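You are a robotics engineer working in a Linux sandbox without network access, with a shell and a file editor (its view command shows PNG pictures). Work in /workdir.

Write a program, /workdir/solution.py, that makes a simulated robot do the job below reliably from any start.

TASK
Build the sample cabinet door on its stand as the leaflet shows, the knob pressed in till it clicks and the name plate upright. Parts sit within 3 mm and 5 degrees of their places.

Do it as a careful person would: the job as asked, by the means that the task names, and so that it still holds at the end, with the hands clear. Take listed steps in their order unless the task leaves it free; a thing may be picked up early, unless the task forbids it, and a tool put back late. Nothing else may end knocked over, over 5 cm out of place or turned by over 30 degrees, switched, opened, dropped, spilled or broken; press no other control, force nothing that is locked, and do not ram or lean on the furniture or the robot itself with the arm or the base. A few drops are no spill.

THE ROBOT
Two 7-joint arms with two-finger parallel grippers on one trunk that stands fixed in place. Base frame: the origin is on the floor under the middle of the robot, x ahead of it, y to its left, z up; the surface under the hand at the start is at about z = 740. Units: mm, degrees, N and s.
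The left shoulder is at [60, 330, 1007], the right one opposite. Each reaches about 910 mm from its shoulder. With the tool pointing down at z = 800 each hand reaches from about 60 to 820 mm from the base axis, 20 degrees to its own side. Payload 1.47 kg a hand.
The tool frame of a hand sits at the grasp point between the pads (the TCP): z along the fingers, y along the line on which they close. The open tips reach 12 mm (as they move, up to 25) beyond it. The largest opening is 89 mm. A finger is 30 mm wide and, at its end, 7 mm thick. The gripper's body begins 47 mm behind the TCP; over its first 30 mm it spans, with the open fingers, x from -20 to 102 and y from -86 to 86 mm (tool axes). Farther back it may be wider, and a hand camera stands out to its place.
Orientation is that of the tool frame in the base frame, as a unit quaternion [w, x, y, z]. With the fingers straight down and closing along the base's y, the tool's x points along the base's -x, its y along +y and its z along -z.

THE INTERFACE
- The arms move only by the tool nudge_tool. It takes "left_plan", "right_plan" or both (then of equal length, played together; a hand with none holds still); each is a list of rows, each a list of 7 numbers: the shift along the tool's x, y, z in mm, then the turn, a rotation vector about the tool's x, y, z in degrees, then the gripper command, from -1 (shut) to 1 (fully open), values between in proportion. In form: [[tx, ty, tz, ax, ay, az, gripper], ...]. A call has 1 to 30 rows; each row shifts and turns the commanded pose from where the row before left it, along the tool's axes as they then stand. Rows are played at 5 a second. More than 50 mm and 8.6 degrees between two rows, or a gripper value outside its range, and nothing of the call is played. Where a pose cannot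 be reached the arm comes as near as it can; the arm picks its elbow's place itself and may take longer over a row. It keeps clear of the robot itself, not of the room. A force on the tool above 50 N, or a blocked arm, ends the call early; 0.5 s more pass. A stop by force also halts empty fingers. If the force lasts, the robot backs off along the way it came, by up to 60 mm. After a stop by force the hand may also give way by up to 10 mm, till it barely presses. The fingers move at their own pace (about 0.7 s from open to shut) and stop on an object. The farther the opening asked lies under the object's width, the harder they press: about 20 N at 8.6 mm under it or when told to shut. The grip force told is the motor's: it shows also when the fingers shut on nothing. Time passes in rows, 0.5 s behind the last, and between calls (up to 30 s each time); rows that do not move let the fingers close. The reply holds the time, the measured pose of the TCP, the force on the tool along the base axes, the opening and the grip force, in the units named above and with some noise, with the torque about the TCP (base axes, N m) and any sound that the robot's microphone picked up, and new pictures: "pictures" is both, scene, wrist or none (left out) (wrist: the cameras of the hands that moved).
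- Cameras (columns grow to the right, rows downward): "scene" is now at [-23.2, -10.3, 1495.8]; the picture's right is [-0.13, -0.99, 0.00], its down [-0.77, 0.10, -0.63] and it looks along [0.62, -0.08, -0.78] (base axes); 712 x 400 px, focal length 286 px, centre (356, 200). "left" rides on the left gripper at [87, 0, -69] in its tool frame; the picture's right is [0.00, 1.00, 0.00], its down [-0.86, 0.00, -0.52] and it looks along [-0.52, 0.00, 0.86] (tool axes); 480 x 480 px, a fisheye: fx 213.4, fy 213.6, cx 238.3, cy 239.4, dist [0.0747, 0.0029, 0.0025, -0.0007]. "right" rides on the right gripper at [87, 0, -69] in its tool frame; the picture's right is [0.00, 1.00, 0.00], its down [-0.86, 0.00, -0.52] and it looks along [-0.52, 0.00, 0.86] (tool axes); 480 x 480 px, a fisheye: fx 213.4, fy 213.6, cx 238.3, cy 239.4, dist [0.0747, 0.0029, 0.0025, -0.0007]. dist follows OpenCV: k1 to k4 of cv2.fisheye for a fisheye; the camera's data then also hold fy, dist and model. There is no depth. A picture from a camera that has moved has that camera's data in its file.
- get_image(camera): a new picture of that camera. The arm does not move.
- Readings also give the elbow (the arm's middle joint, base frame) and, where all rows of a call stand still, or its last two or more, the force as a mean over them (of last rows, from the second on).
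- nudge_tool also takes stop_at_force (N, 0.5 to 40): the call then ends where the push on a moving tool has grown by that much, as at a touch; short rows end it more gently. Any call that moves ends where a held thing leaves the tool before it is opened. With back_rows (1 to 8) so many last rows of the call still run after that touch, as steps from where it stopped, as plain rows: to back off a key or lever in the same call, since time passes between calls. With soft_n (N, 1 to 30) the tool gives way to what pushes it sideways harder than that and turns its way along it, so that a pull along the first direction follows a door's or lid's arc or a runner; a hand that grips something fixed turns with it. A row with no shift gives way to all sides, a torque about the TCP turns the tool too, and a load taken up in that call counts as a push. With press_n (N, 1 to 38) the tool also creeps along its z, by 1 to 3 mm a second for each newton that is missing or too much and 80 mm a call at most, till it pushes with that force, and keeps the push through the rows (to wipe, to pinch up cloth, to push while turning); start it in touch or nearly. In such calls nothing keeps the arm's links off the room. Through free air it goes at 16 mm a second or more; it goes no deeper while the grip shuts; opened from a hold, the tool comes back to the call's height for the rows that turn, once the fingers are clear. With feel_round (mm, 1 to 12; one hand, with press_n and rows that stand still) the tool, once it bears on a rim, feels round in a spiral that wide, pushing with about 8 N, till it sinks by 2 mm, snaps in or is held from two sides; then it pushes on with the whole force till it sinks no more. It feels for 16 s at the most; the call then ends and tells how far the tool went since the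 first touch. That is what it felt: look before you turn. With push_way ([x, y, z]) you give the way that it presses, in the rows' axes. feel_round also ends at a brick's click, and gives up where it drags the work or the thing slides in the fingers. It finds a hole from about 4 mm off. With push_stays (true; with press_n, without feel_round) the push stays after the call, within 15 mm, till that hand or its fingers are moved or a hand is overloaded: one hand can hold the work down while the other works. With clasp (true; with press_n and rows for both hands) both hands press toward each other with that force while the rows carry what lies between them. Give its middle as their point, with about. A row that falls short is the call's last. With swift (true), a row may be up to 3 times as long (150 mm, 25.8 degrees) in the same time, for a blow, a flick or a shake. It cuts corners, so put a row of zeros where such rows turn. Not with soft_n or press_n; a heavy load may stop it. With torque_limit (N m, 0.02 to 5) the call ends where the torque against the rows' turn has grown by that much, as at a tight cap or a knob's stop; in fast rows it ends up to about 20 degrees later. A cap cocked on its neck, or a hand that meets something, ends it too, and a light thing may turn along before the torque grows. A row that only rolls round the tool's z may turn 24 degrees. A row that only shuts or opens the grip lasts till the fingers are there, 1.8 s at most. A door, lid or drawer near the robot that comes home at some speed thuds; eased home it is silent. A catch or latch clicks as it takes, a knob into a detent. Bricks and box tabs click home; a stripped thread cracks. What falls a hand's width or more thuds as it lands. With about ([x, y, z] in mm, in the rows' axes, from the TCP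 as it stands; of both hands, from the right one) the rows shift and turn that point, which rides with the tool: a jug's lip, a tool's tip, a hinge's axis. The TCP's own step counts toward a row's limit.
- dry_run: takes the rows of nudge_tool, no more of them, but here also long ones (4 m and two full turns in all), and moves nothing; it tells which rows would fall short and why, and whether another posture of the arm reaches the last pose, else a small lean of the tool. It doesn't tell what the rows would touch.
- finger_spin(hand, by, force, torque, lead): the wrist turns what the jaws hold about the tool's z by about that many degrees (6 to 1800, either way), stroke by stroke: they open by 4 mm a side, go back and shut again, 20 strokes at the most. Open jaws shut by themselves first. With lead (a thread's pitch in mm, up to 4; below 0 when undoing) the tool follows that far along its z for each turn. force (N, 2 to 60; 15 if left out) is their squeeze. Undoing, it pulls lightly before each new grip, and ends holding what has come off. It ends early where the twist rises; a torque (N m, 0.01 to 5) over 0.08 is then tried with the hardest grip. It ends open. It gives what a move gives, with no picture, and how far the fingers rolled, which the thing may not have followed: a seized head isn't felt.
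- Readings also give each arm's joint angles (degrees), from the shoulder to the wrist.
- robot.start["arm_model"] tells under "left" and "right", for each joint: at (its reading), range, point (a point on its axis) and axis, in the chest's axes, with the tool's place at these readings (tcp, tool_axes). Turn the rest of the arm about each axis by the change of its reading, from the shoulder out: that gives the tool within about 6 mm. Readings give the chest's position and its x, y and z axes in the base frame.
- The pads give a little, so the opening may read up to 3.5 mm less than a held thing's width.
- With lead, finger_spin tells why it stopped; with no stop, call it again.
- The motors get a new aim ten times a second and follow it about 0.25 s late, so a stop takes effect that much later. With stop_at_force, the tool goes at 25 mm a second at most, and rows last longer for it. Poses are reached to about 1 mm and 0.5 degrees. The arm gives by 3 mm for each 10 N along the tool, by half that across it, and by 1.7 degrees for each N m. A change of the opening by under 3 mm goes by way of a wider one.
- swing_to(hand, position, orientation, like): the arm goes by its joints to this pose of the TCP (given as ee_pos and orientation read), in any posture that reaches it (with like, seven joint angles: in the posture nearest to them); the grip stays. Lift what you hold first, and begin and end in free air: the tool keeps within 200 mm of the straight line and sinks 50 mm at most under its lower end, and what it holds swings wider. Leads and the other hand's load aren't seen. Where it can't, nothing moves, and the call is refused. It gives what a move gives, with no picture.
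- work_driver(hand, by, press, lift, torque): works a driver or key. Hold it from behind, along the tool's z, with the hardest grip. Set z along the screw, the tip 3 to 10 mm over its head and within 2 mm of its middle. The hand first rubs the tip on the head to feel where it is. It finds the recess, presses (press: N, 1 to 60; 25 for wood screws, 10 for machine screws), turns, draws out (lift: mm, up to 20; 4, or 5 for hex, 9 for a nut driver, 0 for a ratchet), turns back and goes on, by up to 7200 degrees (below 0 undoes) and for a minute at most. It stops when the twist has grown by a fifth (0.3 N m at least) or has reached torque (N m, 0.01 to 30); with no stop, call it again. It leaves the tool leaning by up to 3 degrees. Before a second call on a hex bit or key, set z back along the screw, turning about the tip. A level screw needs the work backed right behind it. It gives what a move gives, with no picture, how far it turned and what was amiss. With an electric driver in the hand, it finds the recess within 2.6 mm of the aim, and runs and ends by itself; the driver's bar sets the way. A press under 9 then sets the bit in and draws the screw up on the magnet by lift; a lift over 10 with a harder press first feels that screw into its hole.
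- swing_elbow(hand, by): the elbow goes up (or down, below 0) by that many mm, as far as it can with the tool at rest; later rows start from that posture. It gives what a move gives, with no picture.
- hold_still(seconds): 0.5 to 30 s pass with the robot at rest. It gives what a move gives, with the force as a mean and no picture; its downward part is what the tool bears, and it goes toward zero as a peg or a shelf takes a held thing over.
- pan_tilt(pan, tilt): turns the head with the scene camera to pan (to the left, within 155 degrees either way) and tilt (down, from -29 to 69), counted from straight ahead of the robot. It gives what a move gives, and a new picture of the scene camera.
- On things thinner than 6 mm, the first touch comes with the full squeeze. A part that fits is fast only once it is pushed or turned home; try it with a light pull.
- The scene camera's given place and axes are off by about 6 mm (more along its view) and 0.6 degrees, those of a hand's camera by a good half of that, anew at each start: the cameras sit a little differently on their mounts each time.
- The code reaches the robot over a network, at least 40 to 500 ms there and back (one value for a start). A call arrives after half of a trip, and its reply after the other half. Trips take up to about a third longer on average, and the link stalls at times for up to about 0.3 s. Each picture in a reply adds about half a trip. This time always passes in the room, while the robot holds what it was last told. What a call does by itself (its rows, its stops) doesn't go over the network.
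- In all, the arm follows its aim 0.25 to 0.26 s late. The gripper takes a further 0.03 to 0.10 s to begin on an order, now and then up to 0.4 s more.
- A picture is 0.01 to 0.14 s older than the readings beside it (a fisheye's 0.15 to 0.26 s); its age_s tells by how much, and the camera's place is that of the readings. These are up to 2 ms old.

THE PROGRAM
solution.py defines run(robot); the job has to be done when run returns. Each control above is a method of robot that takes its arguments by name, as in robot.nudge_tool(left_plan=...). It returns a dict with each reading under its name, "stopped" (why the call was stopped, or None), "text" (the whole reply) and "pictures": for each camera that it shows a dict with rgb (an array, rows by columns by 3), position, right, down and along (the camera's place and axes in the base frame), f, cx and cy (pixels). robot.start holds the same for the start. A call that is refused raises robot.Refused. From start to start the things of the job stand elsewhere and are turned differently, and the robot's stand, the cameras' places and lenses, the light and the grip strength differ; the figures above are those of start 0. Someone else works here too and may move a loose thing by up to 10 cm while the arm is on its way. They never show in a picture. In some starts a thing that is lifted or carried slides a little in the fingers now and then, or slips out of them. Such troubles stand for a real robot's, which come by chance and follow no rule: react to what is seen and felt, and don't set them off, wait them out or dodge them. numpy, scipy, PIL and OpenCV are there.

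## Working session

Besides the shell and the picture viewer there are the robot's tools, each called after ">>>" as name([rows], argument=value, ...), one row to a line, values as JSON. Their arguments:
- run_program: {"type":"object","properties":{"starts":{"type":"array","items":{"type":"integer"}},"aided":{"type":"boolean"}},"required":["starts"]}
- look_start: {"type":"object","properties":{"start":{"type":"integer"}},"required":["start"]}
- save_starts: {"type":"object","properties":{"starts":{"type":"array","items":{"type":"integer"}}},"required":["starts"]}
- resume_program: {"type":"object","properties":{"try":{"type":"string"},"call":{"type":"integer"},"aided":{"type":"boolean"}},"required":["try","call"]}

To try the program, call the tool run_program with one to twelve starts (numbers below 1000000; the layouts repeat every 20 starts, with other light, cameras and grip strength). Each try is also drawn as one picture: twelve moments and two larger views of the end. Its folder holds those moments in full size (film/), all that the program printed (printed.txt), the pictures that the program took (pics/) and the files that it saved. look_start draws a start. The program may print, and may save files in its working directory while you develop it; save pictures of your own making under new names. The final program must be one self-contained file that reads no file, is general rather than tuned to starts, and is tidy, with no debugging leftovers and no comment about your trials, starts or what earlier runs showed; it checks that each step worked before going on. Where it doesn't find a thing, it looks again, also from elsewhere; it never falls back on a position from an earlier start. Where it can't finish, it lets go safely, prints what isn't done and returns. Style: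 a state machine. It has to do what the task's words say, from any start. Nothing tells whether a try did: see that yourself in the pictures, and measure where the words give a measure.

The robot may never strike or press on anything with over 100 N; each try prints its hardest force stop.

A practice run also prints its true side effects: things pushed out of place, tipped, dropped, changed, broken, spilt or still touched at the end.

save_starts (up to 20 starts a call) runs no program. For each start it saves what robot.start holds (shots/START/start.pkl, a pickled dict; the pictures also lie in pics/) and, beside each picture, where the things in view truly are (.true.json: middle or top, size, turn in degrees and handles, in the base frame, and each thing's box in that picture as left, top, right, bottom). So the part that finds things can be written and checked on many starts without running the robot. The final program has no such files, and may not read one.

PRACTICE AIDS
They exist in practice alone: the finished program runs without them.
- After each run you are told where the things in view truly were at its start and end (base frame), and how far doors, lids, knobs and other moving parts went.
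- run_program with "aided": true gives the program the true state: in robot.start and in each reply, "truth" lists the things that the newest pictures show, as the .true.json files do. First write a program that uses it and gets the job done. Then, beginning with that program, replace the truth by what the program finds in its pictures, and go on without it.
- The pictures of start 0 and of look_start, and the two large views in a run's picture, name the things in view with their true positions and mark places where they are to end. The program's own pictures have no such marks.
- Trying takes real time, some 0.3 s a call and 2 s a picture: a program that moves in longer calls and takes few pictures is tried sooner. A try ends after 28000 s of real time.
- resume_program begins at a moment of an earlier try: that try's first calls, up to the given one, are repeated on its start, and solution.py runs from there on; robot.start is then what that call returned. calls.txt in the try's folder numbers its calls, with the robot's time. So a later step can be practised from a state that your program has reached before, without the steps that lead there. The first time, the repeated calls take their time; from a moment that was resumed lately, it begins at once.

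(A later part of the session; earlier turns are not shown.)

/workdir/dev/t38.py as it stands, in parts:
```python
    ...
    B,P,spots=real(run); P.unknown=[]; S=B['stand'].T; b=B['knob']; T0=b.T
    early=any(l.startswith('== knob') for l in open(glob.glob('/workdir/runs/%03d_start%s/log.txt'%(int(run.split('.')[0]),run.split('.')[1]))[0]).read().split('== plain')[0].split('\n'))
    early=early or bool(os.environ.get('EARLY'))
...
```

```bash
cd /workdir/dev; grep -i -h "refus" ../runs/04*/calls.txt | cut -c1-400 | head -5; head -c 600 ../runs/043_start129/calls.txt; echo; grep -H REFUSED ../runs/*/log.txt | sed 's/..\/runs\///; s/\/log.txt//' | tr -s ' ' | cut -d']' -f1,2 | head -30; sed -n 50,114p kin.py
```

```text
1 2.2 s swing_to
2 3.8 s swing_to
3 6.8 s swing_to
4 9.7 s swing_to
5 12.6 s swing_to
6 14.2 s pan_tilt
7 16.1 s nudge_tool
8 17.6 s swing_to
9 19.9 s swing_to
10 21.2 s hold_still
11 21.5 s get_image
12 24.2 s swing_to
13 25.9 s swing_to
14 27.9 s swing_to
15 29.2 s hold_still
16 29.5 s get_image
17 31.6 s swing_to
18 33.5 s swing_to
19 34.8 s hold_still
20 35.2 s get_image
21 38.1 s swing_to
22 40.9 s swing_to
23 41.9 s nudge_tool
24 43.6 s swing_to
25 45.4 s swing_to
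26 46.7 s hold_still
27 47.0 s get_image
28 49.1 s swing_to
29 51.2 s swing_to
30 52.6 s hold_still
31 52.9 s get_image
32 54
023_start20: REFUSED [ 25.7 32.1 12.6 78.8 -7.7 35. -29.5] [ 52.9 30.8 15.1 64.1 -51.6 72.7 -102. 
024_start32: REFUSED [ 69.7 -17.8 -58.6 138.3 96.4 -0.9 -18.8] [ 58. -13.9 -56.1 119.4 54.5 36.2 -9. 
026_start28: REFUSED [ 97.3 -20. -64.6 147.3 -36.4 30.5 -4.9] [ 134.7 -26.9 -102.2 145.9 -7.9 33.3 84. 
028_start24: REFUSED [ 55.4 4.6 -37.8 72.4 -1.2 86.5 -74.6] [101.6 -23.2 -87.7 112.3 -9.5 65.1 -72. 
028_start24: REFUSED [ 77.3 -17.2 -52.2 161.7 82.8 -15.6 97. ] [100.4 -20.4 -68.1 164.7 67.2 -41.3 33.5
028_start25: REFUSED [ 81.9 12.7 -64.8 61.8 7.3 99.4 16.4] [121.3 -21.8 -91.1 73.3 -17.7 92.8 27. 
028_start25: REFUSED [ 70.2 11.9 -74.1 73.5 21.5 93.4 2.7] [ 157.5 -57.8 -111.9 84.5 -44.7 86.3 39. 
028_start37: REFUSED [ 60.1 19.8 -7.1 146.7 10.4 -31.4 0.1] [ 82.3 -1.5 -28.6 147.5 54.3 -42.3 57. 
030_start52: REFUSED [ 72.5 -13.1 -59. 133.3 106.7 -11.6 -24.7] [ 64. 4.3 -48.7 111. 76.3 22.3 -11. 
038_start60: REFUSED [ 25.4 32.2 12.9 78.4 -7.6 35.2 -29.9] [ 53.4 30.2 14.1 65. -51. 72.1 -102. 
038_start64: REFUSED [ 56.5 4.3 -39.1 73. -1. 86.2 -74.7] [101.7 -23.1 -87.8 112.3 -9.5 65. -72. 
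038_start67: REFUSED [ 55.2 -13. -30.5 113.4 106.9 -20.9 44.2] [ 39.3 9.3 -16.9 91.3 68.5 15.5 49. 
038_start67: REFUSED [ 148.6 -15.5 -117.1 96.4 29.8 4. 73.6] [23.2 31.9 -3.3 68.2 32.9 51.7 51. 
038_start67: REFUSED [ 165.3 -44.5 -120.4 69.3 -20. 48.6 76.4] [ 33.1 45.3 -18.2 71.5 18.6 84.9 12. 
039_start73: REFUSED [ 74. -52.6 -29.8 166.2 74.7 -2.5 30.8] [ 67.8 -67. -15.1 165.1 31.9 37.8 -25. 
039_start75: REFUSED [ 168. -60.3 -115. 66.1 -16.3 51. 124. ] [ 159.2 -56.5 -102.4 73.9 -42.2 63.2 42.5
039_start92: REFUSED [ 69.3 -13.8 -56.2 134.5 106.5 -11.3 -27. ] [ 62.9 3.6 -47.8 111.7 76. 22.1 -12.8
040_start107: REFUSED [ 61.9 -11.9 -15.1 109.9 104.2 -21.7 48. ] [ 47.3 10.1 -15.7 90.5 70.5 18.1 46. 
041_start5: REFUSED [ 71.4 -42.5 -44.4 147.8 118.9 -31.5 -23.3] [ 63.1 -19. -33.4 132. 79. -1.4 -30. 
042_start29: REFUSED [-49.8 -13.3 93.2 150. -47.1 20.1 -74.3] [-36.6 11.4 80.3 143.3 -24.5 25.4 6.4
042_start29: REFUSED [-60.4 -6.7 107.5 143.4 15. 24.4 -22.7] [-23.4 36. 67.5 136.6 -2. 30.8 87. 
043_start127: REFUSED [ 85.4 -8.5 -78. 111.3 99.7 -9.6 54.8] [ 74.5 24.6 -72.5 98.3 73.9 34.7 75. 
043_start129: REFUSED [-81.2 8.2 104.6 109.9 -3.1 83.1 -62.2] [-71.4 -16. 76.3 96.4 15.6 87.6 -87. 
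043_start129: REFUSED [-57.9 -15.8 107.8 138.6 21.1 39.5 97.7] [-32.6 14.1 71. 93.6 1.3 73.2 57.8
043_start129: REFUSED [-88.4 -16.1 107.9 91.5 32.1 80.7 37.6] [ -7.4 44. 34.2 48.6 -18.4 106.8 18. 
043_start129: REFUSED [-146.5 -52.5 116.4 46.6 43.7 114.2 -8.7] [-14.8 44.8 51.3 71.5 -25.8 91.4 33. 
        self.links = {2: [shoulder + box(-60, 60, -60, 60, -60, 230), elbow + box(-90, 60, -95, 95, -70, 60)],
                      3: [elbow + box(-130, 0, -70, 70, -20, 130), wrist + box(-50, 50, -50, 50, -220, -100)],
                      4: [wrist + box(-48, 48, -85, 85, -110, 45)],
                      5: [wrist + box(-120, 0, -48, 48, -65, 60)]}

    def forward(self, Q):
        """Tool poses and the links' solids for rows of joint angles."""
        Q = np.reshape(Q, (-1, 7))
        M, links = np.eye(4), []
        for k, (point, axis) in enumerate(zip(self.points, self.axes)):
            step = np.tile(np.eye(4), (len(Q), 1, 1))
            step[:, :3, :3] = spins(axis, Q[:, k])
            step[:, :3, 3] = point - step[:, :3, :3] @ point
            M = M @ step
            if k in self.links:
                links.append(solids(M, self.links[k]))
        return M @ self.tool, np.hstack(links)

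    def postures(self, T):
        """The joint angles that reach T, found by stepping through the last joint, and their costs."""
        a, (shoulder, elbow, wrist, flange) = self.axes, self.points[[0, 3, 4, 6]]
        G = T @ inv(self.tool)
        q7 = np.arange(-168.0, 169.0, 3.0)
        R7 = spins(a[6], -q7)
        W = apply(G, turned(R7, wrist - flange) + flange)
        upper, fore = elbow - shoulder, wrist - elbow
        lu, lf, reach = norm(upper), norm(fore), norm(W - shoulder)
        ok = (reach < lu + lf - 8) & (reach > 150)
        if not ok.any():
            return np.zeros((0, 7)), np.zeros(0)
        q7, Rw, W, reach = q7[ok], G[:3, :3] @ R7[ok], W[ok], reach[ok]
        bend = np.degrees(np.arccos((reach ** 2 - lu ** 2 - lf ** 2) / (2 * lu * lf)))
        q4 = (angle_about(a[3], fore, upper) + bend + 90) % 360 - 90
        R4 = spins(a[3], q4)
        have, want = unit(upper + turned(R4, fore)), unit(W - shoulder)
        hinge = unit(np.cross(have, want))
        Ra = spins(hinge, angle_about(hinge, have, want))
        roll, pitch = turned(Ra @ R4, a[4]), turned(Rw, a[5])
        C = (roll * want).sum(1) * (pitch * want).sum(1)
        A, B = (roll * pitch).sum(1) - C, (np.cross(want, roll) * pitch).sum(1)
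        ratio = -C / (np.hypot(A, B) + 1e-9)
        found = []
        for way in (1, -1):
            Rs = spins(want, np.degrees(np.arctan2(B, A) + way * np.arccos(np.clip(ratio, -1, 1)))) @ Ra
            M = back(Rs @ R4) @ Rw
            q5, q6 = angle_about(a[4], a[5], turned(M, a[5])), angle_about(a[5], turned(back(M), a[4]), a[4])
            lean = turned(Rs, a[2])
            for flip in (1, -1):
                q2 = flip * np.degrees(np.arccos(np.clip(lean @ a[2], -1, 1)))
                R2 = spins(a[1], q2)
                q1 = angle_about(a[0], turned(R2, a[2]), lean)
                q3 = angle_about(a[2], a[1], turned(back(spins(a[0], q1) @ R2) @ Rs, a[1]))
                rows = np.column_stack([q1, q2, q3, q4, q5, q6, q7, shoulder + turned(Rs, upper), reach])
                found.append(rows[np.abs(ratio) < 1])
        found = np.vstack(found)
        room = np.minimum(found[:, :7] - self.limits[:, 0], self.limits[:, 1] - found[:, :7])
        ok = (room.min(1) > 6) & (found[:, 9] > shoulder[2] - 60)
        q, E, reach, room = found[ok, :7], found[ok, 7:10], found[ok, 10], room[ok]
        cost = (np.maximum(0, 1 - room / 35) ** 2).sum(1) * 3
        cost += ((shoulder[2] + lu - E[:, 2]) / 150) ** 2 + (np.maximum(0, 400 - self.side * E[:, 1]) / 150) ** 2
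        cost += np.minimum((np.maximum(0, q[:, 1] + 25) / 25) ** 2, 2.0)
        cost += (np.maximum(0, reach - 600) / 30) ** 2 + (q[:, 4] / 90) ** 2 + (np.abs(q[:, 2]) > 120) * 2.0
        return q, cost
```

```bash
cd /workdir; ls; ls dev; wc -l dev/{head,geo,shapes,kin,plan,vision,find,rig,job,aid}.py; cat dev/mk.sh
```

```text
__pycache__
dev
pics
runs
shots
solution.py
start0
tab.py
v.png
v2.png
a.txt
aid.py
b.txt
base.py
cmp.py
dv.py
e1.py
e10.py
e11.py
e12.py
e13.py
e2.py
e3.py
e4.py
e5.py
e6.py
e7.py
e8.py
e9.py
ed.py
find.py
geo.py
head.py
job.py
kin.py
kv.py
kw.py
kz.py
lay.py
lc.sh
lf.sh
lg.sh
mk.sh
old
plan.py
rig.py
rig0.py
sh.py
shapes.py
slip.py
st.sh
t1.py
t10.py
t11.py
t12.py
t13.py
t14.py
t15.py
t16.py
t17.py
t18.py
t19.py
t2.py
t20.py
t21.py
t22.py
t23.py
t24.py
t25.py
t26.py
t27.py
t28.py
t29.py
t3.py
t30.py
t31.py
t32.py
t33.py
t34.py
t35.py
t36.py
t37.py
t38.py
t39.py
t4.py
t40.py
t5.py
t6.py
t7.py
t8.py
t9.py
truth.py
view.py
vision.py
x1.py
x2.py
x3.py
x4.py
x4b.py
x5.py
    16 dev/head.py
   150 dev/geo.py
   183 dev/shapes.py
   114 dev/kin.py
   308 dev/plan.py
   166 dev/vision.py
   382 dev/find.py
   120 dev/rig.py
   566 dev/job.py
    43 dev/aid.py
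  2048 total
cd /workdir/dev; cat head.py geo.py shapes.py kin.py plan.py vision.py find.py rig.py job.py > ../solution.py
if [ "$1" = final ]; then sed -i -E '/^ *(log|rel)\(/d; /#dev$/d' ../solution.py; else cat aid.py $@ >> ../solution.py; fi
python3 -m py_compile ../solution.py
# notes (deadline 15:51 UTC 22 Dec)
Leaflet: 1 stand, 2 stiles (plain left, drilled right seen from front=slot side, grooves inward, hole near top), 3 lower rail groove up,
4 panel, 5 upper rail groove down, 6 crown, 7 knob from front (square peg), 8 name plate in slot in front.
Stand yaw truth -90 => slot toward robot; starts 5,7,9,12,19 reversed, 15 sideways. knob tilt 0 (on peg), 180 (start 12), 73 lying (11,14,19).
get_image reply has no readings. All 20 layouts were shown by save_starts (so no "new" layouts remain).
```

```bash
cd /workdir/dev; cat job.py
```

```text
# ---------------------------------------------------------------- the job

SIDE = {'left': 1, 'right': -1}
OTHER = {'left': 'right', 'right': 'left'}
TRIES = 9  # troubles with one part before the job is given up
AWKWARD = 16.0  # the cost of a plan above which it is worth laying the part down another way


class Builder:
    """The state machine. Each state is a method that returns the next state."""

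    def __init__(self, robot):
        self.rig, self.bench = Rig(robot), Bench()
        self.planner = Planner(self.rig.chains, self.bench)
        self.stand, self.todo = self.bench['stand'], list(STEPS)
        self.early = [step for step in STEPS if step.part not in PACKED]  # loose parts that may need moving first
        self.spots = []  # free places on the table
        self.doubts = {'knob'}  # parts that need a close look
        self.lost = None  # a body that is no longer where the bench has it
        self.barred = []  # grasps that have failed
        self.hand, self.grasp, self.pick, self.delivery = HANDS[0], None, None, None
        self.seat = None  # where the held part is going, in the stand's frame
        self.anchor = None  # how it was last known to lie in the hand
        self.parted = None  # where it left the hand or was last seen
        self.retreat = None  # the tool's way out of what it is in
        self.relay = None  # the plan of the hand that is to take the part over
        self.giver = None  # the grasp of the hand that is holding the part out
        self.troubles, self.surveys, self.surveyed = 0, 0, False

    def run(self):
        state = self.survey
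        while state:
            try:
                state = state()
            except Trouble as trouble:
                print(f'{self.step.part if self.todo else "end"}: {trouble}')
                self.troubles += 1
                state = self.recover if self.troubles < 2 * TRIES else None
        print('Not done: ' + ', '.join(step.part for step in self.todo) if self.todo else 'The door is built.')

    @property
    def step(self):
        return (self.early or self.todo)[0]

    @property
    def part(self):
        return self.bench[self.step.part]

    @property
    def way(self):
        return self.stand.T[:3, :3] @ self.step.way

    def goals(self):
        """The poses in which the part sits in its joint."""
        step, seat = self.step, self.stand.T @ self.step.seat
        return [Goal(seat @ turn, self.way, step.travel, step.slide, 0) for turn in self.part.shape.turns]

    def home(self, short=0.0):
        """The tool's pose when the part is so far short of its seat."""
        return shifted(self.stand.T @ self.seat @ inv(self.part.T), -short * self.way)

    def short(self):
        """How far the part is short of its seat."""
        return (self.home()[:3, 3] - self.rig.tool(self.hand)[:3, 3]) @ self.way

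    # ---- moving and looking

    def around(self, hand):
        """All that a hand has to keep clear of: the bench, the other arm and its load."""
        other = OTHER[hand]
        loads = [b.solids({other: self.rig.tool(other)}) for b in self.bench.values() if b.hand == other]
        return np.vstack([self.planner.obstacles(), grown(self.rig.arm(other), 10), *loads])

    def travel(self, hand, stretch):
        """Takes a hand along a free route to the start of a stretch. False if there is none."""
        rig, chain = self.rig, self.rig.chains[hand]
        load = next((b for b in self.bench.values() if b.hand == hand), None)
        boxes = hand_boxes(rig.opening(hand))
        path = self.planner.route(hand, rig.joints(hand), stretch.q, boxes, load, self.around(hand))
        if path is None:
            return False
        if hand == self.hand:
            self.retreat = None
        stops = [q for a, b in zip(path, path[1:])
                 for q in np.linspace(a, b, int((np.abs(a - b) / STRIDE).max()) + 2)[1:]]
        for q, T in zip(stops, [*chain.forward(stops)[0][:-1], stretch.T]):
            rig.swing(hand, T, q)
        return True

    def go(self, hand, T):
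        """Takes a hand to T if that is free and in reach."""
        obstacles = self.around(hand)
        free = clearance(solids(T, hand_boxes(self.rig.opening(hand))), obstacles)[0] > 25
        stretch = free and self.planner.stretch(hand, [T], obstacles, self.rig.joints(hand))
        return bool(stretch) and self.travel(hand, stretch)

    def park(self, hand):
        T = downward((230, 430 * SIDE[hand], 1100), 60 * SIDE[hand])
        if gap(self.rig.tool(hand), T)[0] > 20 and not self.go(hand, T):
            raise Trouble(f'the {hand} hand finds no way to its rest')

    def overview(self):
        """Pictures of the whole bench from the head and from above; each time from other places."""
        rig, shift = self.rig, ((0, 0), (40, -130), (40, 130))[self.surveys % 3]
        rig.call('pan_tilt', pan=shift[1] / 10 - 6, tilt=54)
        views = [rig.view('scene', rig.now['pictures']['scene'])]
        for hand in (h for h in HANDS if h not in rig.loads):
            rig.grip(hand, WIDEST)
            for x, y, yaw, lean in ((400, 220, 0, 0), (500, 20, 90, -10), (480, 200, 190, -10)):
                place = (x + shift[0], SIDE[hand] * y + shift[1] - 70, 1050)
                if self.go(hand, downward(place, SIDE[hand] * yaw, lean)):
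                    views.append(rig.look(hand))
            self.park(hand)
        return views

    def close_ups(self, point, count, hands=None, aside=-30):
        """Pictures of a point from the nearer hand, turned differently for each and as near as there is room."""
        views = []
        for hand in hands or sorted(HANDS, key=lambda h: -SIDE[h] * point[1]):
            if not views:
                self.park(OTHER[hand])
                self.rig.grip(hand, WIDEST)
            for yaw in () if views else (10, 100, 190, 280):
                for height in (110, 150, 200, 280):
                    T = downward(point + height * Z, SIDE[hand] * yaw)
                    if len(views) < count and self.go(hand, shifted(T, aside * T[:3, 0])):
                        views.append(self.rig.look(hand))
                        break
        return views

    def fence(self):
        """Keeps the hands off whatever may stand to the left and right of the kit."""
        kit = [b for b in self.bench.known(self.bench['leaflet']) if not b.hand]
        ys = np.concatenate([apply(b.T, b.shape.corners)[:, 1] for b in kit])
        spans = (ys.max() + 60, 1200), (-1200, ys.min() - 60)
        self.planner.unknown = [box(200, 1100, *span, TABLE, TABLE + 105) for span in spans]

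    def sight(self):
        """Looks how the part lies in the hand, from that hand and from the head. Returns the hand's picture."""
        view = self.rig.look(self.hand)
        if self.part.shape is KNOB:
            if self.bench.in_fingers(self.part, self.anchor, view):
                self.anchor = self.part.T
            return view
        views = [view, self.rig.look('scene')]
        for _ in range(3):
            if not self.bench.in_hand(self.part, self.anchor, views, self.grasp.width):
                break
            slide = self.part.T @ inv(self.anchor)  # only what lies in the plane of the pads can be real
            self.anchor = pose(slide[:3, 3] * (1, 0, 1), rot(rotvec(slide[:3, :3]) * Y)) @ self.anchor
        return view

    # ---- states: finding

    def survey(self):
        """Looks over the bench for all that is not known."""
        bench, mounts, first = self.bench, list(self.rig.mounts.values()), not self.spots
        for hand in HANDS:
            self.park(hand)
        if self.lost:
            self.parted = self.lost.middle if self.lost is self.part else self.parted
            bench.put(self.lost, None)
        self.lost, self.surveyed, self.planner.unknown = None, False, [UNSEEN]
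        views = self.overview()
        self.surveys += 1
        for name in ('stand', 'stile holder', 'panel holder', 'leaflet'):
            if bench[name].T is None and bench.find(bench[name], views, mounts=mounts if first else ()) and first:
                bench.calibrate(views, mounts)
        if any(bench[name].T is None for name in ('stand', 'stile holder', 'panel holder')):
            raise Trouble('the stand or a holder is not to be seen')
        self.fence()
        if first:
            for hand in HANDS:
                views += self.close_ups((self.stand.middle + vec(300, -70, 800)) / 2, 3, [hand])
            bench.calibrate(views, mounts)
            self.spots = bare_spots(views)
        for name, body in bench.items():
            fell = self.parted if body is self.part and self.troubles % 3 else None
            if body.T is None and name != 'leaflet' and bench.find(body, views, self.surveys > 1, fell=fell):
                self.spots += [body.middle[:2]] if first else []
                self.doubts |= set() if first else {name}
        if first:
            bench.calibrate(views, mounts)
        self.fence()
        self.surveyed = True
        log('survey', *[k for k, b in bench.items() if b.T is None], *mounts)
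        return self.choose

    def choose(self):
        """Turns to the next part; of the two rails it takes the one that lies the right way up."""
        if self.todo and self.part.base is self.stand:
            self.todo.pop(0)
            self.troubles, self.barred, self.planner.unreached = 0, [], []
        if not self.todo or self.troubles >= TRIES:
            return self.give_up
        bench, (lower, upper) = self.bench, (self.bench['lower rail'], self.bench['upper rail'])
        loose = all(b.T is not None and not b.base and not b.hand for b in (lower, upper))
        if loose and lower.T[2, 2] < upper.T[2, 2] - 0.5:
            bench['lower rail'], bench['upper rail'] = upper, lower
        if self.part.T is None:
            raise Trouble('the part is not to be seen')
        if self.part.hand:
            return self.reroute
        if self.step.part in self.doubts and not self.part.base:
            return self.examine
        return self.foresee if self.early else self.prepare

    def examine(self):
        """Looks closely how a loose part lies."""
        bench, part, marked = self.bench, self.part, len(self.part.shape.marks)
        views = self.close_ups(part.middle, 4, aside=20) if marked else self.close_ups(part.middle, 2)
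        self.doubts.discard(self.step.part)
        if views and not (bench.find(part, views, True) if part.shape is KNOB else bench.follow(part, views)):
            self.lost = part
            raise Trouble('the part is not where it seemed to be')
        if marked:
            part.T = rightly_turned(part, views, bench.known(part))
        return self.choose

    def trace(self):
        """Looks for a part that a hand has failed to take. It may have been moved, or have fallen over."""
        part = self.part
        if part.shape is KNOB:
            return self.examine
        views = self.close_ups(part.middle, 2) if part.base or self.troubles % 4 else []
        if views and self.bench.follow(part, views):
            return self.choose
        self.lost = part
        return self.survey

    def seek(self):
        """Looks for a part that has left the hand: in the seat or holder below that place, else all over the bench."""
        bench, step = self.bench, self.step
        seats = [(self.stand, step.seat)] if step.part != 'knob' or self.rig.clicked() else []
        if step.part in PACKED:
            seats.append((bench[PACKED[step.part][0]], pose(PACKED[step.part][1])))
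        for base, seat in seats if self.parted is not None else ():
            point = apply(base.T @ seat, self.part.shape.middle)
            if norm((point - self.parted)[:2]) < 40 and bench.sits(self.part, base, seat, self.close_ups(point, 2)):
                return self.choose
        return self.survey

    # ---- states: fetching

    def foresee(self):
        """Tries a loose part's step on the model. If the door would be in the way by then, the part is moved now."""
        done = [(self.bench[step.part], self.bench[step.part].T, step.seat) for step in STEPS[:STEPS.index(self.step)]]
        for body, _, seat in done:
            body.T = self.stand.T @ seat
        plan = self.planner.direct(self.part, self.goals(), patience=20)
        for body, T, _ in done:
            body.T = T
        log('foresee', self.step.part, plan and plan.cost)
        return self.go_on if plan and plan.cost < AWKWARD else self.prepare

    def go_on(self):
        """Leaves the loose part where it is till its turn comes."""
        self.early.pop(0)
        self.troubles, self.barred = 0, []
        return self.choose

    def prepare(self):
        """Plans the grasp; if no one grasp serves well, the part is first laid down another way or handed over."""
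        planner, part, fences = self.planner, self.part, self.planner.unknown
        for planner.unknown in (fences, []):
            plans = [] if self.early else [planner.direct(part, self.goals(), self.barred)]
            if not any(plan and plan.cost < AWKWARD for plan in plans):
                plans.append(planner.by_table(part, self.goals(), self.spots, self.barred))
                if not self.early and part.shape is not KNOB:
                    plans.append(planner.by_hand(part, self.goals(), self.barred))
            plan = min(filter(None, plans), key=lambda plan: plan.cost, default=None)
            plan = plan or planner.by_pinch(part, self.spots, self.barred)
            if plan:
                _, self.grasp, self.pick, self.delivery, self.relay = plan
                self.hand = self.grasp.hand
                log('==', self.step.part, self.hand, self.grasp.width, plan.cost, 'lean', np.degrees(np.arccos(-0.99999 * vec((part.T @ self.grasp.G)[2, 2], (self.delivery.goal.T @ self.grasp.G)[2, 2]))), self.delivery.short, self.delivery.goal.travel, 'fence', len(planner.unknown), 't', self.rig.now['time'])
                return self.reach
            if self.early:
                return self.go_on
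        self.fence()
        self.doubts.add(self.step.part)
        raise Trouble('no grasp serves')

    def check_part(self, within):
        """Looks at the part, which has to be within so many mm and degrees of where it was."""
        part, before = self.part, self.part.T
        view = self.rig.look(self.hand)
        if not self.bench.follow(part, [view]):
            log('  unseen', self.bench.last.support, self.bench.last.seen)
            raise Trouble('the part is not where it was')
        if part.base:
            fit([(part, [view], moves(part.T, (1, 1, 0), (0.5, 0.5, 1)))], self.bench.known(), (4, 2))
        log('  seen', *gap(before @ self.grasp.G, part.T @ self.grasp.G), self.bench.last.support, self.bench.last.seen)
        if max(gap(before @ self.grasp.G, part.T @ self.grasp.G)) > within:
            raise Trouble('the part has been moved')

    def reach(self):
        """Brings the open hand before the part."""
        if not self.giver:
            self.park(OTHER[self.hand])
        self.rig.grip(self.hand, self.pick.opening)
        if not self.travel(self.hand, self.pick.stretch):
            self.barred.append(self.grasp)
            raise Trouble('no free route to the part')
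        self.retreat = self.rig.aims[self.hand]
        self.check_part(6)
        return self.take

    def take(self):
        """Goes round the part with the fingers, and shuts them once it is seen between them."""
        rig, hand, part, grasp = self.rig, self.hand, self.part, self.grasp
        T = part.T @ grasp.G
        self.retreat = shifted(T, -BACK_OFF * T[:3, 2])
        rig.line(hand, self.retreat)
        free = rig.line(hand, T, 5, stop_at_force=5) and not rig.touching(hand)
        if free:
            self.check_part(4)
            rig.settle(hand, part.T @ grasp.G, 0.9)
        if not free or rig.touching(hand):
            log('  touch', rig.now[hand + '_contact_force'], rig.tool(hand)[:3, 3] - T[:3, 3])
            self.barred.append(grasp)
            self.planner.wary = True
            raise Trouble('the fingers met something')
        log('  free', rig.now[hand + '_mean force'])
        offset = (inv(rig.tool(hand)) @ part.T - inv(grasp.G))[:3, 3]
        for opening in (grasp.width - 12, 0):  # fingers that shut on nothing grow longer and could meet the table
            rig.grip(hand, opening)
            log('  grip', rig.opening(hand), rig.now[hand + '_gripper_force'])
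            if abs(rig.opening(hand) - grasp.width + 1) > grasp.play:
                self.barred.append(grasp)
                self.lost = None if part.base or self.giver else part
                raise Trouble('the fingers did not shut on the part')
        part.T, part.hand, part.base = shifted(inv(grasp.G), offset * (1, 0, 1)), hand, None
        rig.loads[hand], rig.sounds, self.anchor = max(1.5, grasp.width - grasp.play - 3), '', part.T
        self.doubts.discard(self.step.part)
        self.planner.wary, self.parted = False, None
        return self.take_over if self.giver else self.lift

    def lift(self):
        """Draws the part up, clear of its holder and its neighbours."""
        rig, hand = self.rig, self.hand
        self.retreat = shifted(rig.aims[hand], LIFT * Z)
        if not rig.line(hand, self.retreat, 5, stop_at_force=15):
            raise Trouble('the part does not come up')
        self.sight()
        return self.carry

    def reroute(self):
        """Plans anew for the part as it is held: to its seat, or else down onto the table."""
        part, near = self.part, self.rig.joints(self.hand)
        self.grasp = self.grasp._replace(G=inv(part.T))
        unfit = self.early or self.troubles >= TRIES or self.stand.T is None or self.step.part in self.doubts
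        seats = [] if unfit else self.goals()
        for goals in (seats, sum(self.planner.lay_goals(part, self.spots), [])):
            found = [d for d in (self.planner.place(part, self.grasp, near, goal) for goal in goals) if d]
            if found:
                self.delivery = min(found, key=lambda d: d.cost)
                return self.carry
        raise Trouble('no place in reach for the part')

    def carry(self):
        """Takes the part to its joint, or to its place on the table."""
        self.park(OTHER[self.hand])
        if not self.travel(self.hand, self.delivery.stretch):
            raise Trouble('no free route with the part')
        self.retreat = self.rig.aims[self.hand]
        return self.hold_out if self.relay else self.align if self.delivery.goal.travel else self.lay

    def hold_out(self):
        """Holds the part where the other hand is to take it; to that hand it is like a part at rest."""
        self.sight()
        self.rig.settle(self.hand, self.delivery.goal.T @ inv(self.part.T))
        self.giver = self.grasp._replace(G=inv(self.part.T))
        self.part.T, self.part.hand = self.delivery.goal.T, None
        _, self.grasp, self.pick, self.delivery, self.relay = self.relay
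        self.hand, self.retreat = self.grasp.hand, None
        return self.reach

    def take_over(self):
        """Takes the first hand off the part."""
        rig, giver = self.rig, self.giver
        self.giver, self.retreat = None, None
        rig.grip(giver.hand, slack(giver.width))
        rig.shift(giver.hand, -APART * rig.aims[giver.hand][:3, 2], 10)
        self.sight()
        return self.carry

    def lay(self):
        """Lowers the part onto the table and lets go."""
        rig, hand, part, goal = self.rig, self.hand, self.part, self.delivery.goal
        self.sight()
        rig.line(hand, shifted(goal.T @ inv(part.T), HOVER * Z))
        rig.shift(hand, (self.delivery.short - HOVER - 1) * Z, 1.5, stop_at_force=3)
        self.let_go(goal.T, BACK_OFF)
        self.doubts.add(self.step.part)
        self.troubles, self.barred = self.troubles + 1, []
        return self.go_on if self.early else self.choose

    def let_go(self, T, distance):
        """Opens the hand on the part, which stays at T, and draws back."""
        rig, hand = self.rig, self.hand
        self.part.T, self.part.hand = T, None
        self.retreat = shifted(rig.aims[hand], -distance * rig.aims[hand][:3, 2])
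        rig.grip(hand, slack(self.grasp.width))
        rig.line(hand, self.retreat, 10)

    # ---- states: joining

    def check_door(self, views):
        """Brings the stand's place up to date; it has to be about where it was."""
        before = self.stand.T
        if not self.bench.follow(self.stand, views) and not self.bench.follow(self.stand, [self.rig.look('scene')]):
            log('  door unseen', self.bench.last.support, self.bench.last.seen)
            self.lost = self.stand
            raise Trouble('the stand is not where it was')
        log('  door', (inv(before) @ self.stand.T)[:2, 3], yaw_of(inv(before) @ self.stand.T), self.bench.last.support, self.bench.last.seen)
        if max(gap(before, self.stand.T)) > 6:
            raise Trouble('the stand has been moved')

    def align(self):
        """Looks at the part and its joint; a wide part that hides the joint is first held aside."""
        rig, hand = self.rig, self.hand
        self.seat = inv(self.stand.T) @ self.delivery.goal.T
        views = [self.sight()]
        if self.part.shape is CROWN:
            across = self.stand.T[:3, 1]
            rig.shift(hand, -100 * across * np.sign(across @ self.stand.middle))
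            views.append(rig.look(hand))
            rig.line(hand, self.retreat)
        self.check_door(views)
        self.retreat = self.home(self.step.travel + HOVER)
        rig.line(hand, self.retreat)
        if not rig.line(hand, self.home(self.step.travel + 6), 5, stop_at_force=4):
            raise Trouble('the part met something before its joint')
        self.check_door([self.sight()] + views[1:])
        return self.click if self.part.shape is KNOB else self.enter

    def probes(self, spread=1.0, sag=0.0):
        """Sets the part just before its joint, again and again, with a new look now and then.

        The places lie on a spiral; in every third round, on the line along which the part can swivel in the fingers.
        For a part that tends to sag they lie that much higher, and rise further as the search goes on.
        """
        rig, hand, step = self.rig, self.hand, self.step
        pitch, joint = (0.55, 0.8, 0.45, 1.1)[self.troubles % 4], (self.stand.T @ self.seat)[:3, 3]
        for k in range(20):
            if k:
                rig.shift(hand, -self.way * (step.travel + 3 - self.short()))
            if k % 6 == 2:
                self.sight()
            out = np.sqrt(max(0, k - 1))
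            aside = self.stand.T[:3, :3] @ (rot(step.way, 137.5 * k + 50 * self.troubles) @ X * spread * pitch * out)
            if self.troubles % 3 == 2:
                aside = unit(np.cross(self.way, rig.aims[hand][:3, 1])) * 0.6 * k * (-1) ** k
            twist = pivot(joint, self.way, 0.15 * out * np.sin(1.7 * k))
            rig.settle(hand, shifted(twist @ self.home(step.travel + 3), aside + sag * (1 + k / 6) * Z))
            rel(self, 'aligned')
            yield
        raise Trouble('the part does not go in')

    def enter(self):
        """Feels for the joint with light touches; the plate, held stiffly, can also be slid round on its rim."""
        rig, hand, travel = self.rig, self.hand, self.step.travel
        entered = travel - min(5, travel / 2)
        for _ in self.probes():
            rig.shift(hand, self.way * (3 + min(10, travel)), 1.5, stop_at_force=3)
            rel(self, 'entered')
            if self.short() >= entered and self.part.shape is PLATE:
                rig.press(hand, self.way, 8, feel_round=2.5)
                rel(self, 'felt')
            if self.short() < entered:
                return self.insert

    def insert(self):
        """Slides the part down its joint and presses it home."""
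        rig, hand, end = self.rig, self.hand, self.delivery.short
        while self.short() > end + 1:
            before = self.short()
            rig.shift(hand, self.way * min(80, before - end), 4, stop_at_force=6)
            rel(self, 'on')
            if self.short() > before - 2:
                break
        if not end:
            rig.press(hand, self.way, 12)
            rel(self, 'pressed')
            rig.shift(hand, -3.5 * self.way)
        if self.short() > self.step.slide + 3:
            self.sight()
            if self.short() > self.step.slide + 4:
                raise Trouble('the part sticks in its joint')
        return self.release

    def click(self):
        """Pushes the knob in till it is heard to click, and eases the door back. Failing that, it is gripped afresh."""
        rig, hand = self.rig, self.hand
        self.doubts.add(self.step.part)
        for _ in self.probes((0.7, 1, 1.8), sag=0.5):
            for force, short in ((3, np.inf), (5, 2.5), (7, 0)):
                rig.shift(hand, self.way * (self.short() + 11), 0.8, stop_at_force=force)
                rig.call('hold_still', seconds=0.5)
                rel(self, 'pushed')
                if rig.clicked():
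                    rig.shift(hand, self.way * self.short(), 2)
                    return self.release
                if self.short() > short:
                    break

    def release(self):
        """Lets go of the part in its joint."""
        depth = self.step.travel - self.delivery.short
        self.let_go(self.stand.T @ self.seat, BACK_OFF + max(0, depth - 60))
        return self.verify

    def verify(self):
        """Looks whether the part sits where it should."""
        part = self.part
        if not self.bench.sits(part, self.stand, self.seat, [self.rig.look(self.hand)]):
            self.parted, part.T = part.middle, None
            raise Trouble('the part is not seen in its seat')
        return self.choose

    # ---- states: trouble and the end

    def recover(self):
        """Takes the hand out of whatever it is in, and goes on from what is known. An empty hand opens first."""
        rig, hand = self.rig, self.hand
        if self.todo and self.part.hand and hand not in rig.loads:
            self.parted = apply(rig.tool(hand), self.part.middle)
            self.part.hand, self.part.T = None, None
        if self.pick and hand not in rig.loads:
            rig.grip(hand, self.pick.opening)
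        if self.retreat is not None:
            rig.line(hand, self.retreat, 5, stop_at_force=20)
            self.retreat = None
        giver, self.giver, self.relay = self.giver, None, None
        if giver:
            self.hand = self.part.hand = giver.hand
            self.grasp, self.anchor, self.part.T = giver, inv(giver.G), inv(giver.G)
            return self.recover
        if not self.todo or self.troubles >= TRIES:
            return self.give_up
        if self.lost or not self.surveyed:
            return self.survey
        if self.part.T is None:
            return self.seek
        return self.choose if self.part.hand else self.trace

    def give_up(self):
        """Puts down what a hand still holds, and takes both hands out of the way."""
        if self.todo and self.part.hand:
            return self.reroute if self.troubles < TRIES + 4 else self.set_down
        if self.early and self.surveyed:
            return self.go_on
        for hand in HANDS:
            self.park(hand)

    def set_down(self):
        """Lowers a part that cannot be carried anywhere till it rests on something, and lets go."""
        rig, hand = self.rig, self.hand
        rig.shift(hand, (TABLE - rig.tool(hand)[2, 3]) * Z, 4, stop_at_force=3)
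        self.let_go(rig.tool(hand) @ self.part.T, BACK_OFF)
        return self.give_up


def run(robot):
    Builder(robot).run()
```

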